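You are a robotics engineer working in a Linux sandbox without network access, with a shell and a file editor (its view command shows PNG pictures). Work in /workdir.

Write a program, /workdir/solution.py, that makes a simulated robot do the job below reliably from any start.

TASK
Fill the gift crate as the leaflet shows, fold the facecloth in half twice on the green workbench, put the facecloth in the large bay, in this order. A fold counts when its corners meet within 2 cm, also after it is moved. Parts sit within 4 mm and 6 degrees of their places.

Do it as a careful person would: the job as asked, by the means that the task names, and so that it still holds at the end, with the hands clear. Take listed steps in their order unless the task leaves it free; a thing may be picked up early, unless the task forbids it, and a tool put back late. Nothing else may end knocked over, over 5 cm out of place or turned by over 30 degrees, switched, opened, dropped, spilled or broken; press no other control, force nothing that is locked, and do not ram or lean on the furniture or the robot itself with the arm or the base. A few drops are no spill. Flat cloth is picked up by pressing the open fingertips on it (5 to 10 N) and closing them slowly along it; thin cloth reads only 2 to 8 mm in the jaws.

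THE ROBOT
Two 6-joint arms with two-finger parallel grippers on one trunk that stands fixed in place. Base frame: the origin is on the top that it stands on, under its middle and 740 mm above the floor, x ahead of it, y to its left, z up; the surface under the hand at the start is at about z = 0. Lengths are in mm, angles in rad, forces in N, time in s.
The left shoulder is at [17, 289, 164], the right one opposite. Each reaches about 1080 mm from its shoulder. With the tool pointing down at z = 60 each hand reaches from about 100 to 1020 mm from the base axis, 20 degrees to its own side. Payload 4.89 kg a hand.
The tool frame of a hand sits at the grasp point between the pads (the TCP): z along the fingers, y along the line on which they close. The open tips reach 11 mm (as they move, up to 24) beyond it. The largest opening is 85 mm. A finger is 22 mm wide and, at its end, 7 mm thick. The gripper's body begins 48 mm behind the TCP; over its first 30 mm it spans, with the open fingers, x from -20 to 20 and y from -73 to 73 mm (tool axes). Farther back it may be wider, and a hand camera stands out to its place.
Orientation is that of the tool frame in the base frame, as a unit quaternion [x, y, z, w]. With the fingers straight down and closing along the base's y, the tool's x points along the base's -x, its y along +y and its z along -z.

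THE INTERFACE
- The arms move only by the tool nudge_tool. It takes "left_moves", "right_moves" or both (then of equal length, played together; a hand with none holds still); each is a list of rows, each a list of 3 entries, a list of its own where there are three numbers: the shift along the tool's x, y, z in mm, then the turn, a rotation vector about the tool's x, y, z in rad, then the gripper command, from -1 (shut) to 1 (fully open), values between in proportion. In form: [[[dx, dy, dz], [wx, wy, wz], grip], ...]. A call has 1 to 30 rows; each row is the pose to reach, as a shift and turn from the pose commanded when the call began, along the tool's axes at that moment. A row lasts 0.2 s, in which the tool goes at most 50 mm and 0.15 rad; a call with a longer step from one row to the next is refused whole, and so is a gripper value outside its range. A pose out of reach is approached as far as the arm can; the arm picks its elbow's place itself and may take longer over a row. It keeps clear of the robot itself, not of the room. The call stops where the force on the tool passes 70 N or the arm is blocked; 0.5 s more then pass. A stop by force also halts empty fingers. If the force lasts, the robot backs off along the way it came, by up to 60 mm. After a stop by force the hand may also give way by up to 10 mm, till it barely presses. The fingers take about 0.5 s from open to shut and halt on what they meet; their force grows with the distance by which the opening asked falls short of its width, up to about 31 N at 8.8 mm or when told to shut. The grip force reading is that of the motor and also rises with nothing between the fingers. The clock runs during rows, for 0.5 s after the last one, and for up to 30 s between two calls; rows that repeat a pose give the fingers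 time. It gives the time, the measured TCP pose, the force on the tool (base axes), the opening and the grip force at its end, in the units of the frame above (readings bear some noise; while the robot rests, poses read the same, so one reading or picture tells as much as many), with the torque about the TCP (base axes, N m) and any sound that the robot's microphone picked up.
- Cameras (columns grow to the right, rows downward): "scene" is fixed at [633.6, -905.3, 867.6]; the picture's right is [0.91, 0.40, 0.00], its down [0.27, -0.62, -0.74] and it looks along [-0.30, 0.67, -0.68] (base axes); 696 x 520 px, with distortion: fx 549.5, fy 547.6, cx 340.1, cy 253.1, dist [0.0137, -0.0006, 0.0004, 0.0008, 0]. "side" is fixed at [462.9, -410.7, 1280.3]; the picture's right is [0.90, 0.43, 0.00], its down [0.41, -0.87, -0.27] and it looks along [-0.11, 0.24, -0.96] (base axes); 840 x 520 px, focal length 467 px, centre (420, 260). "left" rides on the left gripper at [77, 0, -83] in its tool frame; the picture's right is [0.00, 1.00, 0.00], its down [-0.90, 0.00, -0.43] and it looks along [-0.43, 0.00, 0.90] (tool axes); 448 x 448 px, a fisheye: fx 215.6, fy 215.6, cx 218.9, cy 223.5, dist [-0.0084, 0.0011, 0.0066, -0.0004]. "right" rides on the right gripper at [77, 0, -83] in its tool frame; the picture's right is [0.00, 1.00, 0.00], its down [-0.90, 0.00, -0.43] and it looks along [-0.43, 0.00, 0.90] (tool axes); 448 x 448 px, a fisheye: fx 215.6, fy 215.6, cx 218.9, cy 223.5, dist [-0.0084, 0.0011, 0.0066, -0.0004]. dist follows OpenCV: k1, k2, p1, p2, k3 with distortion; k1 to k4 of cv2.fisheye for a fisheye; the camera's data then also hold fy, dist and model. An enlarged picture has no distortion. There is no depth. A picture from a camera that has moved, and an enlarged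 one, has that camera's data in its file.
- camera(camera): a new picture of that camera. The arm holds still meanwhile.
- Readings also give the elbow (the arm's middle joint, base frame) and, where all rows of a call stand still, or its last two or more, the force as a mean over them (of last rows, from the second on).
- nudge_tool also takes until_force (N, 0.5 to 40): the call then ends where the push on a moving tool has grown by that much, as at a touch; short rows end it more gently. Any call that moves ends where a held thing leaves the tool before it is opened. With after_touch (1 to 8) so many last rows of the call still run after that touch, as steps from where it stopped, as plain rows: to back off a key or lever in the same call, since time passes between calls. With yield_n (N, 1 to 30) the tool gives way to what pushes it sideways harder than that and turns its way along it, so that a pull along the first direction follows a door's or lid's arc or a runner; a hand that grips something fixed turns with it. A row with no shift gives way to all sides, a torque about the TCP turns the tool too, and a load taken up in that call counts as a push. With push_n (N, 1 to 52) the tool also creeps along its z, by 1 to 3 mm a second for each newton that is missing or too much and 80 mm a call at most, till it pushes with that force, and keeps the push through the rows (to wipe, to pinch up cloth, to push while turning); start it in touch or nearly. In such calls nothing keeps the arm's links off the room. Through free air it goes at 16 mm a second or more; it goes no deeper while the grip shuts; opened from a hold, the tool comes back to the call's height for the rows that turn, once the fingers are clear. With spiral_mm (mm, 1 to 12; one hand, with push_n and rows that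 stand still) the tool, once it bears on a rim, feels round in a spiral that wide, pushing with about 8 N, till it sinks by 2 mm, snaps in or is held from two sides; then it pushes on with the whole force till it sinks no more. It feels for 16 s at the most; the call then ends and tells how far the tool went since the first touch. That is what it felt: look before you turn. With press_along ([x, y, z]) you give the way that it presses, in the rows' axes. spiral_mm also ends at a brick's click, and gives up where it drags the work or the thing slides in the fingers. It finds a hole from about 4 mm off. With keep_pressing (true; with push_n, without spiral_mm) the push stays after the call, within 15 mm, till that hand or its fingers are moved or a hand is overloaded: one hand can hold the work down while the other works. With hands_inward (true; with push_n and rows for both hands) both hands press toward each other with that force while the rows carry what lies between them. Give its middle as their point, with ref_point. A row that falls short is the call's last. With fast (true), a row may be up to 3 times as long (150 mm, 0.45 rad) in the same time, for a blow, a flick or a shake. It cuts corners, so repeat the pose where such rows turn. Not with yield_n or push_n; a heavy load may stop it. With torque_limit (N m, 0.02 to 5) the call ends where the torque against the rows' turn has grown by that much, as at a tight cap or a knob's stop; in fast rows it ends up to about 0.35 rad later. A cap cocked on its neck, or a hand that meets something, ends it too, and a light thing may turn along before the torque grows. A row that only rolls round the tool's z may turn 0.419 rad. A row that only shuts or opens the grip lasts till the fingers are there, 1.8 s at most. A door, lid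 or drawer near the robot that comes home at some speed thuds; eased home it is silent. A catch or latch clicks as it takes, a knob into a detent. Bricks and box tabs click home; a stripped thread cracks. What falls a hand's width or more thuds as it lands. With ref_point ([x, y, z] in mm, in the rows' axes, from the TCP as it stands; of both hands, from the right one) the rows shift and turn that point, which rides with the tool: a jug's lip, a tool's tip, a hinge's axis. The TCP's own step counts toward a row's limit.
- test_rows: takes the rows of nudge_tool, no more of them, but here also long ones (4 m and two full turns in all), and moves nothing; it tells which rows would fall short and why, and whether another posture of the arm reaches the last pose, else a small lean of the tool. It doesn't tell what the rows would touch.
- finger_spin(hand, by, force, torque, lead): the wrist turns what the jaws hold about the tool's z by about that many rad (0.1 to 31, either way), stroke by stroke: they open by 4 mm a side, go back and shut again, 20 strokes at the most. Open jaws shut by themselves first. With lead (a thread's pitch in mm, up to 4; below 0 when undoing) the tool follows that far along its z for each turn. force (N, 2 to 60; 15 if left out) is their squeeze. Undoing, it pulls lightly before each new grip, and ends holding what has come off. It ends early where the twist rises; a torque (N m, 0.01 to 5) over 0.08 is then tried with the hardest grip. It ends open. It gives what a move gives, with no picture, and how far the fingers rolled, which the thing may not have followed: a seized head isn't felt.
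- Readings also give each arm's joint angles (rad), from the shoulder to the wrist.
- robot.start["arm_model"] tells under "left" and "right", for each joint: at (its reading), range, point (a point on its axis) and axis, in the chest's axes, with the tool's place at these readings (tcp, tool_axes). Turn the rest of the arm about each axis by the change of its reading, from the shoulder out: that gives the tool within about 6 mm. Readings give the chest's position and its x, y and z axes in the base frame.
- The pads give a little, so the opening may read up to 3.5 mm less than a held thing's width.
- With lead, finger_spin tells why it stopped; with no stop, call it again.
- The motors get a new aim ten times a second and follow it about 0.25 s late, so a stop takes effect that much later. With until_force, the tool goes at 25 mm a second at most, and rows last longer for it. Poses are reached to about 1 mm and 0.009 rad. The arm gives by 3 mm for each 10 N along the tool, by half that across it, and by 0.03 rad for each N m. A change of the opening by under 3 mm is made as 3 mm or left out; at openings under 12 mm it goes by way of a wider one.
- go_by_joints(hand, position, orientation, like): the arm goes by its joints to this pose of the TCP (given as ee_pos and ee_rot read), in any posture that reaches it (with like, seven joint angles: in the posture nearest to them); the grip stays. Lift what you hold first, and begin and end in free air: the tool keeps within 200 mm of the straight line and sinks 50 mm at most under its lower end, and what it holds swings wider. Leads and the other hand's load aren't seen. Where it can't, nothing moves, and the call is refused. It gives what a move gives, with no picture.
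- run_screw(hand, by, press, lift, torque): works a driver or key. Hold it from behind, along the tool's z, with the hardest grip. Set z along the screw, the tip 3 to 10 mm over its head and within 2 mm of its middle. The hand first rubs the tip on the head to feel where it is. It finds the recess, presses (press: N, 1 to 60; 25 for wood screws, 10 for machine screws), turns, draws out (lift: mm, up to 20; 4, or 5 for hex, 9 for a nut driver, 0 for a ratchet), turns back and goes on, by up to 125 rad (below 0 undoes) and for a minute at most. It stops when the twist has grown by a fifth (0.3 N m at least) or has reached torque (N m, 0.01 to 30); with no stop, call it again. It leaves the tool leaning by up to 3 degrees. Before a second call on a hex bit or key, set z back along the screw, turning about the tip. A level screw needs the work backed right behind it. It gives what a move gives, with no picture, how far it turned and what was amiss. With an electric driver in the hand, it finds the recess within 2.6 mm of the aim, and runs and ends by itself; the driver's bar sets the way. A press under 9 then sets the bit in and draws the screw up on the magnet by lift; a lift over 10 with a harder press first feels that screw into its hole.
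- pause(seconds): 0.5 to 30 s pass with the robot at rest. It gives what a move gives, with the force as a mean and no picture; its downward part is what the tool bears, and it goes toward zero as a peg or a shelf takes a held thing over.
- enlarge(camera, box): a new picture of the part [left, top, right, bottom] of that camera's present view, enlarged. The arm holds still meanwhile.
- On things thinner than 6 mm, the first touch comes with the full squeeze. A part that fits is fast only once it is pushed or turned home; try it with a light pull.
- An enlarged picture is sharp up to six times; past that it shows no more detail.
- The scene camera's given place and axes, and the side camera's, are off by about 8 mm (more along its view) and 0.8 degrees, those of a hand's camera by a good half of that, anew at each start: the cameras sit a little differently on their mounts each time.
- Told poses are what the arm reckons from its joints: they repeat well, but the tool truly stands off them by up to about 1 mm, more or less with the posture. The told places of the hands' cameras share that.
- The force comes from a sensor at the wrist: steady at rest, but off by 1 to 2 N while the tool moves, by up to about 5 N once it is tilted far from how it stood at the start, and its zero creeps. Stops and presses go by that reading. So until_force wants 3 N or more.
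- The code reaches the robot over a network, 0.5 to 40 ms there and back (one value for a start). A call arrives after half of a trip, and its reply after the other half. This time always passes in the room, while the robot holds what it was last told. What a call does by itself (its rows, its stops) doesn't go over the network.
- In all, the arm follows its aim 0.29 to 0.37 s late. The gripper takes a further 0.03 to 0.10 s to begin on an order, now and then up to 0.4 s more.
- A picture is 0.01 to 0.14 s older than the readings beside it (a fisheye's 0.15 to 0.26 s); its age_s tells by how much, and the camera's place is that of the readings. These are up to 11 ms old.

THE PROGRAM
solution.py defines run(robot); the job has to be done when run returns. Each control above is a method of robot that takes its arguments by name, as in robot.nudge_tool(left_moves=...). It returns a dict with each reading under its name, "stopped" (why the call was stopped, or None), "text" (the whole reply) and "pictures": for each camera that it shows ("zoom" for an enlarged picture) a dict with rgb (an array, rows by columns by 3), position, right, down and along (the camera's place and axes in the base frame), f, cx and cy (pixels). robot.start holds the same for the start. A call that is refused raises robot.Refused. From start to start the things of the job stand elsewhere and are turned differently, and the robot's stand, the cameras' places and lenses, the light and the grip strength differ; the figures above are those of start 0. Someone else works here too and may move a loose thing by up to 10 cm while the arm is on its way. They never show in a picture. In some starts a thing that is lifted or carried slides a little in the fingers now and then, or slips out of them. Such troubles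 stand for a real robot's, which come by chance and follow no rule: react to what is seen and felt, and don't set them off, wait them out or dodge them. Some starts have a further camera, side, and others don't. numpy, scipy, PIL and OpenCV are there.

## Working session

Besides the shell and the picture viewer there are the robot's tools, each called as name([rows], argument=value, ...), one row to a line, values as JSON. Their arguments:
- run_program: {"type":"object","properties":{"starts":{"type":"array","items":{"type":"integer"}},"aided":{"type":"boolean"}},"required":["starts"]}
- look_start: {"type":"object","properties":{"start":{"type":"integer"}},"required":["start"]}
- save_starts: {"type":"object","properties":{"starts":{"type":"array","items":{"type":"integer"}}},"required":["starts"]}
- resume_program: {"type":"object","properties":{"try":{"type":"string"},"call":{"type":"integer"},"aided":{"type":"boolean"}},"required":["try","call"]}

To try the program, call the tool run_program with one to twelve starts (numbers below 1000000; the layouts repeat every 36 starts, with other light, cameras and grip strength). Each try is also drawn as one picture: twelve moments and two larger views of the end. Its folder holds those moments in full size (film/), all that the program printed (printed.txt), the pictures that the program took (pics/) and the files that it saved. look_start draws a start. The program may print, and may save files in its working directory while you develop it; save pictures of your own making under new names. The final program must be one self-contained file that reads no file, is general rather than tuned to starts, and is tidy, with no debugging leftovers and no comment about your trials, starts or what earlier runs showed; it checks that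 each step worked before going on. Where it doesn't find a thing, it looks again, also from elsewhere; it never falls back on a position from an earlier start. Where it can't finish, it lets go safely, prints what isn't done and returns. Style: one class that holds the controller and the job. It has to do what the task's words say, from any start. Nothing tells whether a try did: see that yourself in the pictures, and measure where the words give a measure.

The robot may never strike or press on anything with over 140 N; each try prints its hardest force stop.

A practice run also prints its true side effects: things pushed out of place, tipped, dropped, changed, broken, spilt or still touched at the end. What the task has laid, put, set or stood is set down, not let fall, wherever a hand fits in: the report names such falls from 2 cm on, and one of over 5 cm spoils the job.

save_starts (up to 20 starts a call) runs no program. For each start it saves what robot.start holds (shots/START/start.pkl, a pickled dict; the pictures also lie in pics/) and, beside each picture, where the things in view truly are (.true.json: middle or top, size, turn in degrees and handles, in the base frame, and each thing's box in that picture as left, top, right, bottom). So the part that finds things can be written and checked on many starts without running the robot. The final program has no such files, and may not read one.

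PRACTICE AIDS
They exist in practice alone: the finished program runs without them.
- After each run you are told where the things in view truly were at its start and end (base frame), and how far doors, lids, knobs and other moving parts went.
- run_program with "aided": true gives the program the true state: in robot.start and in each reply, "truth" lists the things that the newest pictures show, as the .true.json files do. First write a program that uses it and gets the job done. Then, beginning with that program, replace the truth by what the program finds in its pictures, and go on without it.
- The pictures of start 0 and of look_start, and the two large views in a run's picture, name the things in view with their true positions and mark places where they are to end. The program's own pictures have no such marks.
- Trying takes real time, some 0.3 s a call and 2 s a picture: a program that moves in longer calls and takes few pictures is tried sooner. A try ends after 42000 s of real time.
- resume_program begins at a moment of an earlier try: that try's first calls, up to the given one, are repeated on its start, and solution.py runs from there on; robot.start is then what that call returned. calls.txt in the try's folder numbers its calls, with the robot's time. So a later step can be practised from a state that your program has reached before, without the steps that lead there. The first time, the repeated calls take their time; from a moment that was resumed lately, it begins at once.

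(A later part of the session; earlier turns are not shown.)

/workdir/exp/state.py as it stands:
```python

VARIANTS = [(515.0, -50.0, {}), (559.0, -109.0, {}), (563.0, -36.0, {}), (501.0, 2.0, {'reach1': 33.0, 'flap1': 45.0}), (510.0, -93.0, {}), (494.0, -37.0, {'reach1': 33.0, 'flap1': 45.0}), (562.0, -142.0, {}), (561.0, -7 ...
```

View /workdir/view/a.png

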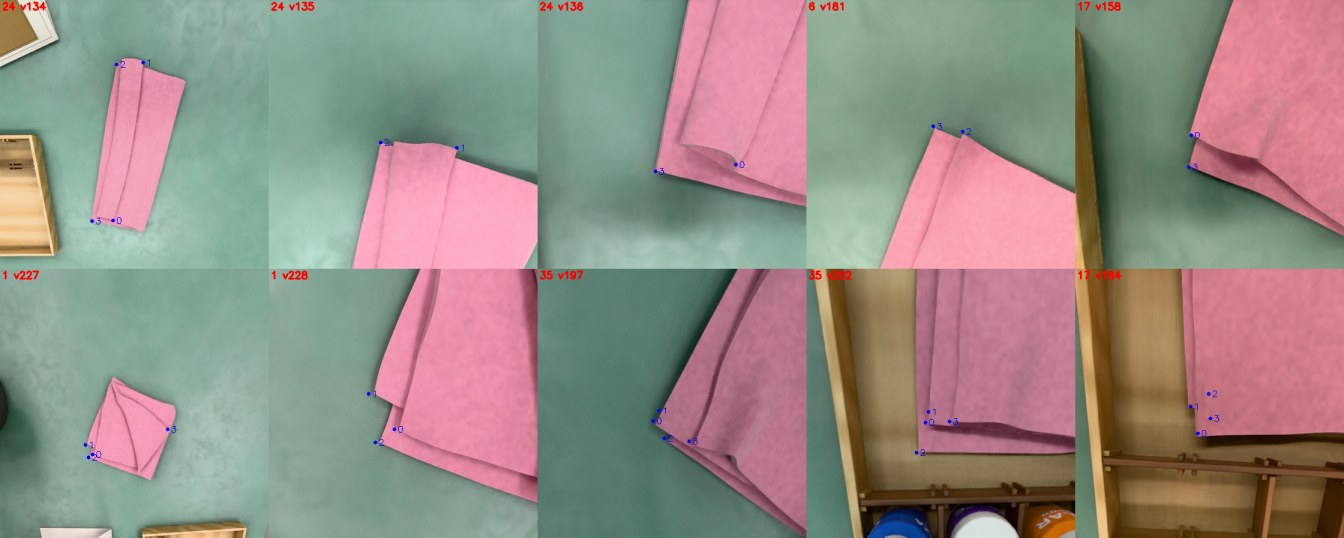

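```bash
cd /workdir; wc -l parts/*.py; cat tools/build.sh; cat parts/00_head.py
```

```text
    81 parts/00_head.py
   331 parts/10_motion.py
   117 parts/20_camera.py
   175 parts/25_fit.py
   160 parts/27_find.py
   149 parts/30_scene.py
   475 parts/35_parts.py
   691 parts/40_cloth.py
    60 parts/90_job.py
     4 parts/99_run.py
  2243 total
#!/bin/bash
# build.sh [experiment [state]]  -> solution.py
cd /workdir
if [ -n "$1" ]; then cat $(ls parts/*.py | grep -v 99_run) exp/debug.py ${2:+exp/state.py} exp/$1.py > solution.py; else cat parts/*.py > solution.py; fi
python3 -m py_compile solution.py && wc -l solution.py; date
"""Fill the gift crate, fold the facecloth in half twice and lay it in the large bay.

A pose is [x, y, z, lean_x, lean_y, yaw]: the tool points straight down, is turned by yaw
about the vertical and then leant by the level rotation vector (lean_x, lean_y).
Lengths are in mm, angles in rad, forces in N.
"""
import itertools

import cv2
import numpy as np
from scipy import ndimage
from scipy.optimize import least_squares
from scipy.spatial.distance import cdist
from scipy.spatial.transform import Rotation

HANDS = ("left", "right")
UP = np.array([0.0, 0.0, 1.0])
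TOOL_DOWN = np.diag([-1.0, 1.0, -1.0])
FULL_GAP = 85.0

MOUNT_SLACK = (5.0, 5.0, 8.0, 0.01, 0.01, 0.01)
SLACK_FREE = (30.0, 30.0, 10.0, 0.2, 0.2, 0.4)
SLACK_NEAR = (5.0, 5.0, 3.0, 0.05, 0.05, 0.1)
SLACK_FIXED = (0.3, 0.3, 0.3, 0.003, 0.003, 0.003)
SLACK_LEVEL = (30.0, 30.0, 0.01, 1e-4, 1e-4, 0.3)
SLACK_RESTING = (10.0, 10.0, 0.2, 0.002, 0.002, 0.2)
SLACK_COARSE = (30.0, 30.0, 5.0, 0.01, 0.01, 0.3)

NAMES = {"long": "long divider", "short": "short divider", "pink": "pink bottle", "teal": "teal flask",
         "orange": "orange bottle", "purple": "purple jar", "blue": "blue bottle"}

# Hue, its spread and the least saturation.
COLOURS = {"wood": (42.0, 12.5, 0.25), "brown": (20.0, 10.0, 0.28), "orange": (24.0, 9.0, 0.58),
           "bench": (132.0, 34.0, 0.08), "teal": (177.0, 11.0, 0.45), "blue": (218.0, 16.0, 0.4),
           "purple": (272.0, 20.0, 0.3), "pink": (342.0, 20.0, 0.18), "white": (0.0, 180.0, 0.0)}

BOARD_TOP = 8.0
CRATE_HALF = (126.0, 129.0, 20.0)
CRATE_FLOOR, SLOT_TOP, CRATE_RIM = 5.0, 36.5, 40.0
# The middle of the large bay along the crate's x, and its half size.
LARGE_BAY = (27.0, 93.0, 123.0)
DIVIDERS = {"long": (122.5, 2.0, 18.0), "short": (22.5, 2.0, 18.0)}
# Radius, heights of shoulder and neck, radius of the cap, whole height.
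BOTTLES = {"pink": (19.2, 52.0, 62.0, 10.1, 84.0), "teal": (20.0, 71.0, 79.0, 12.0, 96.0),
           "orange": (19.8, 59.5, 67.0, 16.7, 86.0), "purple": (20.5, 39.0, 41.5, 20.3, 56.0),
           "blue": (19.5, 52.0, 61.0, 13.8, 78.0)}
# The leaflet's steps: each part with its place in the crate, x towards the large bay, and its turn.
STEPS = ([("long", -72.0, 0.0, np.pi / 2)] + [("short", -97.0, y, 0.0) for y in (-75.0, -25.0, 25.0, 75.0)]
         + [(kind, -97.0, 50.0 * bay - 100.0, 0.0) for bay, kind in enumerate(("pink", "teal", "orange", "purple", "blue"))])
LEAFLET_HALF = 210.0
LEAFLET_FACE = ((96.0, 2.0), (-45.0, 265.0))
CLOTH_SIDE = 300.0
# A pinch: the opening it starts with, and how far it lies from the side and from the held edge of the cloth.
PINCH_GAP, PINCH_ASIDE, PINCH_INSET = 50.0, 24.0, 46.0
RELEASE_GAP = 34.0
# How far the inner layer comes to stand out by going round the second crease.
INNER_GAIN = 19.0
P = dict(gap1=50.0, reach1=33.0, aside1=24.0, tilt1=0.001, push1=7.0, flap1=45.0, high1=14.5, tilt4=0.001, shift=11.0, skew=0.0, slack=0.0, aside2=24.0, aside3=22.0, reach2=36.0, flap2=19.0, high2=24.0, gap2=50.0, push2=7.0, tilt2=0.25, reach3=62.0, tilt3=0.26, gap3=78.0, push3=16.0)


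class Job:
    """The controller of both arms and the job that they do."""

    def __init__(self, robot):
        self.robot = robot
        self.start = robot.start
        self.now = dict(robot.start)
        self.gap = {hand: FULL_GAP for hand in HANDS}
        self.mount = {hand: np.zeros(6) for hand in HANDS}
        self.lens = {hand: self.lens_in_tool(hand) for hand in HANDS}
        self.gain = {hand: np.ones(3) for hand in HANDS}
        self.held = {hand: None for hand in HANDS}
        self.things = {}
        self.bench = np.zeros((0, 2), np.float32)
        self.leaflet_home = None
        self.cloth = None
        self.lane = None
        self.strips = []
        self.seated = []
        self.tried = []
        self.obstacles = {"mast": self.rings([(z, 36.0) for z in np.arange(0.0, 1000.0, 40.0)])[::3]}
```

```bash
cd /workdir; cat parts/10_motion.py
```

```text
    # ------------------------------------------------------------------ geometry

    @staticmethod
    def turn(vector):
        return Rotation.from_rotvec(vector).as_matrix()

    @staticmethod
    def unit(vector):
        vector = np.asarray(vector, float)
        return vector / max(np.linalg.norm(vector), 1e-9)

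    @staticmethod
    def heading(angle):
        return np.array([np.cos(angle), np.sin(angle), 0.0])

    @staticmethod
    def bearing(vector):
        return float(np.arctan2(vector[1], vector[0]))

    @staticmethod
    def wrap(angle, near=0.0, period=2 * np.pi):
        return near + (angle - near + period / 2) % period - period / 2

    @staticmethod
    def at(point, z=None, yaw=0.0, lean=(0.0, 0.0)):
        """A pose at this point, or over it at the height z."""
        return np.array([point[0], point[1], point[2] if z is None else z, lean[0], lean[1], yaw], float)

    @staticmethod
    def shifted(pose, shift):
        return np.asarray(pose, float) + np.r_[shift, 0.0, 0.0, 0.0]

    def near(self, pose, other):
        """The same pose with its yaw changed by whole turns to that of another."""
        return self.at(pose, None, self.wrap(pose[5], other[5]), pose[3:5])

    def lean_to(self, way, angle):
        """The lean that swings the fingertips towards a level direction."""
        return (np.cross(self.unit([way[0], way[1], 0.0]), UP) * angle)[:2]

    def axes(self, pose):
        return self.turn([pose[3], pose[4], 0.0]) @ self.turn([0.0, 0.0, pose[5]]) @ TOOL_DOWN

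    def pose_of(self, hand, point, axes):
        """The pose with these tool axes, its yaw in the range that the wrist has there."""
        swing = np.cross(-UP, axes[:, 2])
        lean = self.unit(swing) * np.arctan2(np.linalg.norm(swing), -axes[2, 2])
        yaw = self.bearing((self.turn(-lean) @ axes @ TOOL_DOWN)[:, 0])
        return self.unwound(hand, self.at(point, None, yaw, lean))

    # ------------------------------------------------------------------ the arms' shape

    @staticmethod
    def other(hand):
        return HANDS[1 - HANDS.index(hand)]

    @staticmethod
    def base(hand):
        return np.array([60.0, 420.0 if hand == "left" else -420.0, 164.0])

    def outward(self, hand, point):
        """The heading of the arm that holds its tool upright at this point."""
        way = np.asarray(point[:2]) - self.base(hand)[:2]
        aside = np.arcsin(134.0 / max(np.linalg.norm(way), 134.0))
        return self.bearing(way) + (aside if hand == "left" else -aside)

    def twist(self, hand, pose):
        """How far the wrist is rolled from the middle of its range, in the sense of the yaw."""
        axes = self.axes(pose)
        cross = np.cross(axes[:, 2], np.cross(UP, self.heading(self.outward(hand, pose[:3] - 242.0 * axes[:, 2]))))
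        return -np.arctan2(cross @ axes[:, 1], -cross @ axes[:, 0])

    def unwound(self, hand, pose):
        """The same pose with its yaw changed by whole turns into the range of the wrist."""
        twist = self.twist(hand, pose)
        return self.at(pose, None, self.wrap(pose[5] - twist, self.outward(hand, pose)) + twist, pose[3:5])

    def posture(self, hand, pose):
        """Joint angles and link capsules of the elbow-up arm at a pose; None if out of reach."""
        side = 1.0 if hand == "right" else -1.0
        axes, base = self.axes(pose), self.base(hand)
        wrist = pose[:3] - 242.0 * axes[:, 2]
        if np.linalg.norm((wrist - base)[:2]) < 150.0:
            return None
        heading = self.outward(hand, wrist)
        ahead = self.heading(heading)
        inward = side * np.cross(UP, ahead)
        cross = side * np.cross(axes[:, 2], inward)
        if np.linalg.norm(cross) < 0.25:
            return None
        cross = self.unit(cross)
        knuckle = wrist - 100.0 * cross
        forearm_end = knuckle - 127.0 * inward
        out, rise = (forearm_end - base) @ ahead, forearm_end[2] - base[2]
        span = np.hypot(out, rise)
        if not 170.0 < span < 795.0:
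            return None
        shoulder_lean = np.arctan2(out, rise) - np.arccos((425.0**2 + span**2 - 392.0**2) / (850.0 * span))
        elbow_bend = np.pi - np.arccos((425.0**2 + 392.0**2 - span**2) / (850.0 * 392.0))
        pitch = shoulder_lean + elbow_bend - np.arctan2(cross @ ahead, cross[2]) + np.pi / 2
        bend = np.arccos(np.clip(axes[:, 2] @ inward, -1.0, 1.0))
        roll = side * np.arctan2(cross @ axes[:, 1], -cross @ axes[:, 0])
        joints = np.array([side * heading, shoulder_lean, 0.0, elbow_bend, pitch, bend, roll])
        limits = np.array(self.start["arm_model"][hand]["range"])
        if np.any((joints < limits[:, 0] + 0.03)[[0, 1, 3, 4, 5, 6]] | (joints > limits[:, 1] - 0.03)[[0, 1, 3, 4, 5, 6]]):
            return None
        shoulder = base + 138.0 * inward
        elbow = shoulder + 425.0 * (np.sin(shoulder_lean) * ahead + np.cos(shoulder_lean) * UP)
        camera = pose[:3] + axes @ [80.0, 0.0, -98.0]
        links = [(shoulder, elbow, 59.0), (shoulder + 20.0 * inward, base, 62.0), (elbow + 9.0 * inward, elbow - 111.0 * inward, 57.0),
                 (elbow - 131.0 * inward, forearm_end, 41.0), (forearm_end - 20.0 * inward, knuckle + 5.0 * inward, 43.0),
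                 (knuckle - 10.0 * cross, wrist + 10.0 * cross, 43.0), (wrist - 20.0 * axes[:, 2], pose[:3] - 115.0 * axes[:, 2], 42.0),
                 (camera, pose[:3] - 125.0 * axes[:, 2], 26.0)]
        return {"joints": joints, "links": links}

    @staticmethod
    def tip_reach(gap):
        """How far the fingertips stand beyond the TCP."""
        return float(np.interp(gap, [0, 20, 43, 60, 75, 85], [24.0, 24.0, 22.0, 19.0, 15.0, 11.0]))

    def hand_boxes(self, gap):
        """The gripper as boxes (middle, half size) in the tool frame."""
        tip, half = self.tip_reach(gap), gap / 2
        boxes = [((0.0, 0.0, -70.0), (20.0, 62.0 + 0.13 * gap, 22.0))]
        for side in (-1.0, 1.0):
            boxes.append(((0.0, side * (half + 3.75), tip - 19.0), (11.0, 3.75, 19.0)))
            boxes.append(((0.0, side * (half + 10.0), tip - 38.0), (14.0, 10.0, 10.0)))
            boxes.append(((0.0, side * (half + 17.0), tip - 58.0), (19.0, 20.0, 10.0)))
        return boxes

    @staticmethod
    def link_distance(points, a, b):
        along = np.clip((points - a) @ (b - a) / ((b - a) @ (b - a)), 0.0, 1.0)
        return np.linalg.norm(points - a - along[:, None] * (b - a), axis=1)

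    def arm_spheres(self, hand, pose, gap, fingers=True):
        """An arm with its gripper as spheres: rows of middle and radius."""
        posture = self.posture(hand, pose)
        links = [(a, b, radius + (0.0 if number else 15.0)) for number, (a, b, radius) in enumerate(posture["links"] if posture else [])]
        spheres = [np.c_[np.linspace(a, b, 2 + int(np.linalg.norm(b - a) / 30)), np.full(2 + int(np.linalg.norm(b - a) / 30), radius)]
                   for a, b, radius in links]
        for y, z, radius in ((gap / 2, 10.0, 14.0), (gap / 2 + 8.0, -20.0, 18.0), (gap / 4 + 28.0, -55.0, 26.0), (20.0, -90.0, 34.0))[0 if fingers else 2:]:
            spheres.append(np.c_[pose[:3] + np.array([[0.0, y, z], [0.0, -y, z]]) @ self.axes(pose).T, [radius] * 2])
        return np.concatenate(spheres)

    @staticmethod
    def spheres_apart(first, second):
        return float((cdist(first[:, :3], second[:, :3]) - first[:, 3:] - second[:, 3]).min())

    def arms_apart(self, poses, gap=FULL_GAP, fingers=True):
        return self.spheres_apart(*(self.arm_spheres(hand, poses[hand], gap, fingers) for hand in HANDS))

    def clearance(self, hand, pose, gap=FULL_GAP, ignore=(), load=True, only_arm=False, spare=0.0):
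        """The least distance of arm, gripper and load from the known things and the bench top; the arm may keep some to spare."""
        posture = self.posture(hand, pose)
        if posture is None:
            return -1000.0
        axes = self.axes(pose)
        least = min(min(a[2], b[2]) - radius for a, b, radius in posture["links"])
        clouds = [cloud for name, cloud in self.obstacles.items() if name not in ignore]
        points = np.concatenate(clouds) if clouds else np.full((1, 3), 1e4)
        for number, (a, b, radius) in enumerate(posture["links"]):
            nearest = self.link_distance(points[points[:, 2] > min(a[2], b[2]) - radius - 100.0], a, b).min(initial=1e4)
            least = min(least, nearest - radius - (spare if number > 2 else 0.0))
        if only_arm:
            return float(least)
        local = (points[np.linalg.norm(points - pose[:3], axis=1) < 260.0] - pose[:3]) @ axes
        boxes = self.hand_boxes(gap)
        if load and self.held[hand]:
            corners = self.corners(self.held[hand])
            boxes.append(((corners.max(axis=0) + corners.min(axis=0)) / 2, np.ptp(corners, axis=0) / 2))
        for middle, half in boxes:
            beyond = np.abs(local - middle) - half
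            apart = np.linalg.norm(np.maximum(beyond, 0.0), axis=1) + np.minimum(beyond.max(axis=1), 0.0)
            least = min(least, apart.min(initial=1e4))
            if middle[2] < -25.0:
                least = min(least, pose[2] + axes[2] @ middle - np.abs(axes[2]) @ half)
        return float(least)

    def way_clearance(self, hand, path, gap, floor=-np.inf):
        """The least clearance along a path, from the things and from the other arm; it ends early under the floor."""
        other, least = self.other(hand), np.inf
        spheres = self.arm_spheres(other, self.pose(other), self.gap[other])
        for a, b in zip(path, path[1:]):
            for pose in np.linspace(a, b, 2 + int(np.linalg.norm((b - a) * [1, 1, 1, 200, 200, 100]) / 30))[1:]:
                apart = self.spheres_apart(self.arm_spheres(hand, pose, gap), spheres)
                least = min(least, self.clearance(hand, pose, gap), apart - 18.0)
                if least <= floor:
                    return least
        return least

    def ways(self, hand, here, goal):
        """Paths from one pose to another: up, across and down at first, then by ever other detours."""
        top = max(here[2], goal[2])
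        for pull, rise in sorted(itertools.product((0.0, 70.0, 140.0, -80.0), (0.0, 30.0, 70.0, 130.0, 210.0, 300.0)),
                                 key=lambda way: abs(way[0]) + way[1]):
            ends = [self.at(pose, min(top + rise, max(top, 480.0)), pose[5], pose[3:5]) for pose in (here, goal)]
            middle = (ends[0] + ends[1]) / 2
            middle = self.shifted(middle, pull * self.unit((self.base(hand) - middle[:3]) * [1, 1, 0]))
            if min(here[2], goal[2]) > 230.0 and not pull and not rise:
                yield [here, goal]
            yield [here, ends[0], middle, ends[1], goal]
        chance = np.random.default_rng(0)
        for spread in np.linspace(60.0, 220.0, 250):
            vias = [self.shifted(pose, chance.uniform(-spread, spread, 3) + 60.0 * UP) for pose in (here, goal)]
            yield [here, *(self.at(via, max(via[2], 160.0), via[5], via[3:5]) for via in vias), goal]

    def plan_way(self, hand, goal, gap):
        """The first of the ways that keeps clear, or else the clearest, and its clearance."""
        here, best = self.pose(hand), (-np.inf, [goal])
        wanted = min(28.0, self.clearance(hand, here, gap), self.way_clearance(hand, [goal, goal], gap)) - 4.0
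        for number, path in enumerate(self.ways(hand, here, goal)):
            least = self.way_clearance(hand, path, gap, best[0] + 1.0)
            if least > best[0] + 1.0:
                best = (least, [pose for before, pose in zip(path, path[1:]) if np.abs(pose - before).max() > 1e-6] or [goal])
            if best[0] >= wanted or (number >= 24 and best[0] > 12.0):
                break
        return best

    # ------------------------------------------------------------------ moving

    def call(self, name, **arguments):
        try:
            reply = getattr(self.robot, name)(**arguments)
        except self.robot.Refused as refusal:
            raise RuntimeError(f"the robot refused a call: {refusal}") from refusal
        self.now.update(reply)
        return reply

    def tool(self, hand):
        """The measured place and axes of a tool."""
        return np.array(self.now[hand + "_ee_pos"], float), Rotation.from_quat(self.now[hand + "_ee_rot"]).as_matrix()

    def pose(self, hand):
        return self.pose_of(hand, *self.tool(hand))

    def opening(self, hand):
        return self.now[hand + "_finger_gap"]

    def row(self, hand, shift=(0.0, 0.0, 0.0), turn=(0.0, 0.0, 0.0)):
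        return [[float(v) for v in shift], [float(v) for v in turn], float(2.0 * self.gap[hand] / FULL_GAP - 1.0)]

    def drive(self, paths, step=46.0, **options):
        """Lead one or both hands through equally many poses. True if they got to the end."""
        paths = {hand: [np.asarray(pose, float) for pose in path] for hand, path in paths.items()}
        last = {hand: self.pose(hand) for hand in paths}
        for _ in range(40):
            last = {hand: self.near(self.pose(hand), last[hand]) for hand in paths}
            origin = {hand: self.tool(hand) for hand in paths}
            rows = {hand: [] for hand in paths}
            first = next(iter(paths))
            while paths[first] and len(rows[first]) < 30:
                ways = {hand: path[0] - last[hand] for hand, path in paths.items()}
                count = max(1, int(np.ceil(max(max(np.linalg.norm(way[:3]) / step,
                                                   (np.linalg.norm(way[3:5]) + abs(way[5])) / min(0.135, step / 110))
                                               for way in ways.values()))))
                for hand, (place, axes) in origin.items():
                    last[hand] = last[hand] + ways[hand] / count
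                    turn = Rotation.from_matrix(axes.T @ self.axes(last[hand])).as_rotvec()
                    rows[hand].append(self.row(hand, axes.T @ (last[hand][:3] - place), turn))
                    if count == 1:
                        paths[hand].pop(0)
                if max(np.linalg.norm(made[-1][1]) for made in rows.values()) > 2.3:
                    break
            if self.call("nudge_tool", **{hand + "_moves": made for hand, made in rows.items()}, **options)["stopped"]:
                return False
            if any(np.linalg.norm(self.tool(hand)[0] - last[hand][:3]) > 16.0 for hand in paths):
                self.now["stopped"] = "it cannot get there"
                return False
            if not paths[first]:
                return True
        return False

    def move(self, hand, *path, gap=None, **options):
        if gap is not None:
            self.gap[hand] = float(gap)
        return self.drive({hand: path}, **options)

    def set_gap(self, hands, gap, rows=1, **options):
        """Open or shut one or both grippers where they stand; more rows make it slower."""
        moves = {}
        for hand in [hands] if isinstance(hands, str) else hands:
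            moves[hand + "_moves"] = []
            for between in np.linspace(self.gap[hand], gap, rows + 1)[1:]:
                self.gap[hand] = float(between)
                moves[hand + "_moves"].append(self.row(hand))
        return self.call("nudge_tool", **moves, **options)

    def go(self, hand, *path, **options):
        if not self.move(hand, *path, **options):
            raise RuntimeError(f"the {hand} arm was stopped: {self.now['stopped']}")

    def go_exactly(self, hand, goal, **options):
        for _ in range(3):
            self.go(hand, goal, **options)
            if np.abs((self.pose(hand) - goal) * [1, 1, 0.5, 60, 60, 120]).max() < 0.15:
                break

    def travel(self, hand, goal, gap=None):
        """Go to a pose by a way that keeps clear of everything known; an empty other hand makes room."""
        goal = self.unwound(hand, goal)
        widest = max(self.gap[hand], gap or 0.0)
        least, path = self.plan_way(hand, goal, widest)
        if least < 10.0 and not self.held[self.other(hand)] and not self.parked(self.other(hand)) and not self.parked(hand, goal):
            self.park(self.other(hand))
            least, path = self.plan_way(hand, goal, widest)
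        if least < -4.0:
            raise RuntimeError(f"no clear way for the {hand} arm")
        self.go(hand, *path, gap=gap, step=36.0 if self.held[hand] else 46.0)

    def home(self, hand):
        """A pose out of the way: as far to the arm's own side as the things there allow."""
        side = 1.0 if hand == "left" else -1.0
        poses = [self.at(self.base(hand) + 430.0 * self.heading(-side * angle), 420.0) for angle in (-0.1, 0.1, 0.3, 0.5, 0.7)]
        return max(poses, key=lambda pose: min(self.clearance(hand, pose, only_arm=True), 35.0))

    def parked(self, hand, pose=None):
        return np.linalg.norm((self.pose(hand) if pose is None else pose)[:3] - self.home(hand)[:3]) < 30.0

    def park(self, hand):
        if not self.parked(hand):
            self.travel(hand, self.home(hand))

    def right_arms(self):
        """Bring an arm that stands in another posture into the one with the elbow up."""
        for hand in HANDS:
            posture = self.posture(hand, self.pose(hand))
            if posture is None or np.abs(posture["joints"] - self.now[hand + "_joint angles"]).max() > 0.4:
                self.call("go_by_joints", hand=hand, position=self.home(hand)[:3].tolist(), orientation=[0, 1, 0, 0],
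                          like=self.posture(hand, self.home(hand))["joints"].tolist())
```

```bash
cd /workdir; cat parts/20_camera.py parts/25_fit.py
```

```text
    # ------------------------------------------------------------------ cameras

    def lens_in_tool(self, hand):
        """The told place and axes of a hand's camera in its tool frame."""
        place, axes = self.tool(hand)
        view = self.as_view(self.start["pictures"][hand], hand)
        return axes.T @ (view["place"] - place), axes.T @ view["axes"]

    @staticmethod
    def as_view(picture, camera):
        axes = Rotation.from_matrix(np.array([picture["right"], picture["down"], picture["along"]]).T).as_matrix()
        return {"rgb": np.asarray(picture["rgb"]), "camera": camera, "axes": axes,
                "place": np.array(picture["position"], float), "model": picture.get("model"),
                "f": np.array([picture["f"], picture.get("fy", picture["f"])]),
                "middle": np.array([picture["cx"], picture["cy"]]) - 0.5, "dist": picture.get("dist")}

    def eye(self, view):
        """Place and axes of a view's camera, with what is known of its mount's error."""
        mount = self.mount.get(view["camera"], np.zeros(6))
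        return view["place"] + view["axes"] @ mount[:3], view["axes"] @ self.turn(mount[3:])

    def project(self, view, points):
        """Pixels of points; those behind the camera come to lie far outside the picture."""
        place, axes = self.eye(view)
        local = (np.asarray(points, float) - place) @ axes
        depth = np.maximum(local[..., 2:], 1e-3)
        flat = local[..., :2] / depth
        if view["model"] == "fisheye":
            radius = np.maximum(np.linalg.norm(flat, axis=-1, keepdims=True), 1e-9)
            angle = np.arctan(radius)
            flat = flat / radius * angle * np.polyval([*view["dist"][::-1], 1.0], angle**2)
        return np.clip(view["middle"] + view["f"] * flat, -1e4, 1e4)

    def rays(self, view, pixels):
        flat = (np.asarray(pixels, float) - view["middle"]) / view["f"]
        if view["model"] == "fisheye":
            radius = np.maximum(np.linalg.norm(flat, axis=-1, keepdims=True), 1e-9)
            angle = radius / np.polyval([*view["dist"][::-1], 1.0], radius**2)
            flat = flat / radius * np.tan(np.minimum(angle, 1.5))
        return np.concatenate([flat, np.ones_like(flat[..., :1])], axis=-1) @ self.eye(view)[1].T

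    def on_level(self, view, pixels, z):
        """Where the rays of these pixels meet the level z."""
        place, rays = self.eye(view)[0], self.rays(view, pixels)
        return place + rays * ((z - place[2]) / np.minimum(rays[..., 2:], -1e-3))

    @staticmethod
    def sample(image, pixels, outside=0.0):
        """Bilinear values of an image at any array of pixels."""
        flat = np.asarray(pixels, np.float32).reshape(-1, 2)
        padded = np.zeros((-(-len(flat) // 1024) * 1024, 2), np.float32)
        padded[:len(flat)] = flat
        values = cv2.remap(image, padded.reshape(-1, 1024, 2), None, cv2.INTER_LINEAR, borderValue=(outside,) * 4)
        return values.reshape((-1,) + image.shape[2:])[:len(flat)].reshape(np.shape(pixels)[:-1] + image.shape[2:])

    def look(self, hand, points=None, margin=0.0):
        """A picture of a hand's camera: the whole view, or enlarged to these points and a margin round them."""
        if points is None:
            view = self.as_view(self.call("camera", camera=hand)["pictures"][hand], hand)
        else:
            view = self.as_view(self.call("enlarge", camera=hand, box=self.box_round(hand, points, margin))
                                ["pictures"]["zoom"], hand)
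        view["tool"], view["gap"] = self.tool(hand), self.opening(hand)
        return view

    def lens_view(self, hand, place, axes):
        """What is known of a hand camera's view, were the tool to stand there."""
        return dict(self.as_view(self.start["pictures"][hand], hand), place=place + axes @ self.lens[hand][0],
                    axes=axes @ self.lens[hand][1], tool=(place, axes), gap=self.gap[hand])

    def box_round(self, hand, points, margin):
        lens = self.lens_view(hand, *self.tool(hand))
        place, axes = self.eye(lens)
        around = np.atleast_2d(points)[:, None, :] + margin * np.r_[np.eye(3), -np.eye(3)]
        local = (around.reshape(-1, 3) - place) @ axes
        flat = local[:, :2] / np.maximum(local[:, 2:], 1.0)
        half = np.clip(np.ptp(flat, axis=0).max() / 2, 0.14, 1.1)
        middle = np.clip((flat.min(axis=0) + flat.max(axis=0)) / 2, half - [1.3, 1.5], [1.3, 1.5] - half)
        corners = np.array([[*(middle + half * np.array(signs)), 1.0] for signs in itertools.product((-1, 1), repeat=2)])
        pixels = self.project(lens, place + corners @ axes.T)
        box = [pixels[:2, 0].max(), pixels[::2, 1].max(), pixels[2:, 0].min(), pixels[1::2, 1].min()]
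        return [int(np.clip(round(value), 0, lens["rgb"].shape[0])) for value in box]

    def over(self, hand, point, height, yaw=0.0, pitch=0.0):
        """The pose with the camera this high over a point; a pitch turns the camera towards straight down."""
        pose = self.at(point, height, yaw, self.lean_to(-self.heading(yaw), pitch))
        return self.shifted(pose, -self.axes(pose) @ self.lens[hand][0])

    def vantage(self, hand, eyes, points, yaws=None, beside=()):
        """A pose with the camera at one of the eyes that sees the points and keeps clear, also of these poses of the other arm."""
        points, best = np.atleast_2d(points), (-np.inf, None)
        for rank, eye in enumerate(np.asarray(eyes, float)):
            sight = self.unit(points.mean(axis=0) - eye)
            lean = self.lean_to(sight, np.arccos(-sight[2])) if yaws is None else (0.0, 0.0)
            for yaw in np.arange(0.0, 2 * np.pi, np.pi / 4) if yaws is None else yaws:
                pose = self.at(eye, None, yaw, lean)
                pose = self.unwound(hand, self.shifted(pose, -self.axes(pose) @ self.lens[hand][0]))
                room = self.clearance(hand, pose)
                if room > 5.0:
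                    room = min([room] + [self.arms_apart({hand: pose, self.other(hand): other}) - 20.0 for other in beside])
                    seen = self.visible(self.lens_view(hand, pose[:3], self.axes(pose)), points).mean()
                    merit = min(room, 35.0) + 80.0 * seen - 2.0 * abs(pose[5] - self.pose(hand)[5]) - abs(self.twist(hand, pose)) - 3.0 * rank
                    if room > 5.0 and merit > best[0]:
                        best = (merit, pose)
        return best[1]

    def look_from(self, hand, eyes, points, margin, yaws=None):
        """An enlarged view of points from one of the eyes, as a list: empty if the hand can't get to any."""
        pose = self.vantage(hand, eyes, points, yaws)
        if pose is None:
            return []
        try:
            self.travel(hand, pose, gap=FULL_GAP)
        except RuntimeError:
            return []
        return [self.look(hand, points, margin)]

    # ------------------------------------------------------------------ colours

    def balance(self, view):
        """Take a camera's colour cast from the green of the bench."""
        logs = np.log(cv2.GaussianBlur(view["rgb"].astype(np.float32), (0, 0), 0.8) + 8.0)
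        red, blue = logs[..., 0] - logs[..., 1], logs[..., 2] - logs[..., 1]
        green = (abs(red + 0.27) < 0.18) & (abs(blue + 0.16) < 0.28) & (logs[..., 1] > 4.55)
        if green.mean() > 0.02:
            self.gain[view["camera"]] = np.exp([-0.23 - np.median(red[green]), 0.0, -0.14 - np.median(blue[green])])

    @staticmethod
    def ramp(values, low, high):
        return np.clip((values - low) / (high - low), 0.0, 1.0)

    def shade(self, view, colour):
        """Per pixel, from 0 to 1, how well it matches a colour."""
        if "hsv" not in view:
            view["smooth"] = cv2.GaussianBlur(view["rgb"].astype(np.float32), (0, 0), 0.7)
            balanced = view["smooth"] * (self.gain[view["camera"]] / 255.0).astype(np.float32)
            view["hsv"] = cv2.split(cv2.cvtColor(balanced, cv2.COLOR_RGB2HSV))
        if colour not in view:
            hue, saturation, value = view["hsv"]
            middle, spread, least = COLOURS[colour]
            if colour in ("wood", "brown"):
                hue = hue - 4.0 * self.ramp(saturation, 0.6, 1.0)
            if colour == "brown":
                hue = hue - np.clip(hue - middle, 0.0, 8.0 * self.ramp(value, 0.36, 0.2))
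            match = self.ramp(abs(self.wrap(hue, middle, 360.0) - middle), spread + 2.0, spread - 2.0)
            match = match * self.ramp(saturation, least - 0.05, least + 0.05) * self.ramp(value, 0.05, 0.13)
            if colour == "white":
                match = self.ramp(saturation, 0.27, 0.19) * self.ramp(value, 0.3, 0.45)
            elif colour == "orange":
                match = match * self.ramp(saturation + value, 1.3, 1.42)
            elif colour == "brown":
                match = match * self.ramp(saturation + value, 1.48, 1.36)
            view[colour] = match.astype(np.float32)
        return view[colour]

    # ------------------------------------------------------------------ fitting shapes to pictures

    @staticmethod
    def box(half, middle=(0.0, 0.0, 0.0)):
        return np.array(list(itertools.product((-1.0, 1.0), repeat=3))) * half + middle

    @staticmethod
    def rings(profile):
        angles = np.linspace(0.0, 2 * np.pi, 36, endpoint=False)
        return np.concatenate([np.c_[radius * np.cos(angles), radius * np.sin(angles), np.full(36, z)]
                               for z, radius in profile])

    def shape(self, kind):
        """A thing as convex solids in its own frame, each with its colour."""
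        if kind == "crate":
            return [(self.box(CRATE_HALF, (0.0, 0.0, CRATE_HALF[2])), "wood")]
        if kind == "leaflet":
            return [(np.array([[x, y, z] for x, z in LEAFLET_FACE for y in (-LEAFLET_HALF, LEAFLET_HALF)]), "white")]
        if kind in DIVIDERS:
            return [(self.box(DIVIDERS[kind]), "brown")]
        radius, shoulder, neck, cap_radius, height = BOTTLES[kind]
        neck_radius = min(cap_radius, radius - 4.0) - 1.0
        body = [(0.0, radius - 1.5), (1.5, radius), (shoulder, radius),
                ((shoulder + neck) / 2, 0.6 * radius + 0.4 * neck_radius), (neck, neck_radius)]
        cap = [(neck, cap_radius), (height - 0.8, cap_radius), (height, cap_radius - 0.8)]
        return [(self.rings(body) - UP * height / 2, kind), (self.rings(cap) - UP * height / 2, "white")]

    def thing(self, kind, place, axes):
        return {"kind": kind, "place": np.array(place, float), "axes": np.array(axes, float), "support": 0.0}

    @staticmethod
    def placed(thing, points):
        return thing["place"] + np.asarray(points, float) @ thing["axes"].T

    def corners(self, thing):
        return self.placed(thing, np.concatenate([points for points, _ in self.shape(thing["kind"])]))

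    def visible(self, view, points):
        """Which points lie inside the picture and are not hidden by the gripper."""
        pixels = self.project(view, points)
        seen = np.all((pixels > 3.0) & (pixels < np.array(view["rgb"].shape[1::-1]) - 4.0), axis=-1)
        place, axes = view["tool"]
        origin, ways = (self.eye(view)[0] - place) @ axes, (points - self.eye(view)[0]) @ axes + 1e-9
        for middle, half in self.hand_boxes(view["gap"]):
            cuts = (np.array([np.subtract(middle, half) - 3.0, np.add(middle, half) + 3.0]) - origin) / ways[..., None, :]
            enter, leave = cuts.min(axis=-2).max(axis=-1), cuts.max(axis=-2).min(axis=-1)
            seen &= (enter > leave) | (enter > 1.0) | (leave < 0.0)
        return seen

    def silhouette(self, view, thing, points):
        """Points along the outline of a solid, in its own frame, with the outward normals in the picture."""
        pixels = self.project(view, self.placed(thing, points))
        hull = cv2.convexHull(pixels.astype(np.float32), returnPoints=False)[:, 0]
        starts, ends = points[hull], points[np.roll(hull, -1)]
        lengths = np.linalg.norm(ends - starts, axis=1)
        counts = np.where(lengths > 6.0, np.ceil(np.sqrt(lengths) * 2.5), np.where(lengths > 3.7, 4, 1)).astype(int)
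        edges = np.repeat(np.arange(len(hull)), counts)
        shares = np.concatenate([(np.arange(count) + 1.0) / (count + 1.0) for count in counts])[:, None]
        own = starts[edges] + shares * (ends - starts)[edges]
        along = (self.project(view, self.placed(thing, own + 0.01 * (ends - starts)[edges]))
                 - self.project(view, self.placed(thing, own)))
        normals = along[:, ::-1] * [1.0, -1.0] / np.maximum(np.linalg.norm(along, axis=1, keepdims=True), 1e-9)
        return own, normals

    def find_edges(self, view, thing, reach):
        """For points of a thing's outline the nearby edges in a picture, as far as reach to either side."""
        solids, found = self.shape(thing["kind"]), []
        scale = np.linalg.norm(thing["place"] - self.eye(view)[0]) / view["f"][0]
        offsets = np.arange(-np.ceil(reach / scale) - 4.0, np.ceil(reach / scale) + 4.1, 0.5)
        for index, (points, colour) in enumerate(solids):
            own, normals = self.silhouette(view, thing, points)
            pixels = self.project(view, self.placed(thing, own))
            keep = self.visible(view, self.placed(thing, own)) & (self.placed(thing, own)[:, 2] > thing.get("hidden below", -np.inf))
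            if len(solids) > 1:
                cover = cv2.convexHull(self.project(view, self.placed(thing, solids[1 - index][0])).astype(np.float32))
                covered = np.array([cv2.pointPolygonTest(cover, pixel, True) > -1.5 for pixel in pixels.tolist()])
                cap_in_front = (self.eye(view)[0] - thing["place"]) @ thing["axes"][:, 2] > solids[1][0][:, 2].min()
                keep &= ~covered | (cap_in_front and index == 1)
            if not keep.any():
                continue
            own, normals, pixels = own[keep], normals[keep], pixels[keep]
            lines = pixels[:, None] + offsets[:, None] * normals[:, None]
            match = ndimage.uniform_filter1d(self.sample(self.shade(view, colour), lines), 4, axis=1)
            slope = np.linalg.norm(ndimage.gaussian_filter1d(self.sample(view["smooth"], lines), 1.2, axis=1, order=1), axis=2)
            dark = self.ramp(self.sample(view["hsv"][2], lines), 0.3, 0.18)
            slope = slope + 40.0 * dark * np.maximum(-ndimage.gaussian_filter1d(match, 1.2, axis=1, order=1), 0.0)
            inside = np.maximum(match[:, 4:-12], match[:, 1:-15])
            step = inside * (1.0 - (0.4 if colour == "white" else 0.9) * match[:, 14:-2])
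            peak = (slope[:, 8:-8] >= slope[:, 7:-9]) & (slope[:, 8:-8] >= slope[:, 9:-7])
            score = step * np.sqrt(np.minimum(slope[:, 8:-8] / 8.0, 1.0)) * (0.3 + 0.7 * peak)
            best = (score * (1.0 - 0.35 * abs(offsets[8:-8]) / offsets[-9])).argmax(axis=1)
            rows = np.arange(len(best))
            before, top, after = (slope[rows, best + 8 + k] for k in (-1, 0, 1))
            shift = offsets[best + 8] + np.clip(0.25 * (after - before) / np.maximum(2 * top - before - after, 1e-3), -0.25, 0.25)
            found.append((own, normals, pixels + shift[:, None] * normals, score[rows, best], shift))
        if not found:
            return None
        own, normals, targets, weights, shifts = (np.concatenate(column) for column in zip(*found))
        return {"view": view, "own": own, "normals": normals, "targets": targets, "weights": weights,
                "shifts": shifts, "scale": scale}

    def fit(self, thing, views, reach=12.0, slack=None, calibrate=None, frame=np.eye(3)):
        """The thing moved onto its outlines in the views; with calibrate, that hand's camera is set right too.

        slack tells how freely it may shift along and turn about the axes of the frame.
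        Its support is the share of the outline that lies on a matching edge.
        """
        slack = np.r_[SLACK_FREE if slack is None else slack, 0.4, MOUNT_SLACK if calibrate else []]
        values = np.r_[np.zeros(7), self.mount[calibrate] if calibrate else []]
        moved = dict(thing)

        def misses(values, edges):
            moved.update(place=thing["place"] + frame @ values[:3], axes=self.turn(frame @ values[3:6]) @ thing["axes"])
            if calibrate:
                self.mount[calibrate] = values[7:]
            return np.concatenate([(np.sum((self.project(e["view"], self.placed(moved, e["own"])) - e["targets"])
                                           * e["normals"], axis=1) + values[6]) * e["scale"] for e in edges])

        while True:
            edges = [e for e in (self.find_edges(view, moved, reach) for view in views) if e]
            if not edges:
                return dict(thing, support=0.0)
            if reach < 1.0:
                break
            trust = np.concatenate([self.ramp(e["weights"], 0.1, 0.6) / (0.3 + e["scale"] + reach / 4)**2 for e in edges])
            steps = np.diag(np.minimum(slack, 1.0) * 1e-3)
            slopes = np.array([(misses(values + step, edges) - misses(values - step, edges)) / (2 * step.max()) for step in steps]).T
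            for _ in range(4):
                miss = misses(values, edges)
                weights = trust / (1.0 + (miss / (0.15 + reach / 5))**2)
                values = values - np.linalg.solve(slopes.T @ (weights[:, None] * slopes) + np.diag(slack**-2.0),
                                                  slopes.T @ (weights * miss) + values / slack**2)
            misses(values, edges)
            reach *= 0.65
        good = np.concatenate([(e["weights"] > 0.3) & (abs(e["shifts"]) < 0.8 + 0.6 / e["scale"]) for e in edges])
        return dict(moved, support=good.sum() / (len(good) + 4.0), swell=values[6])
```

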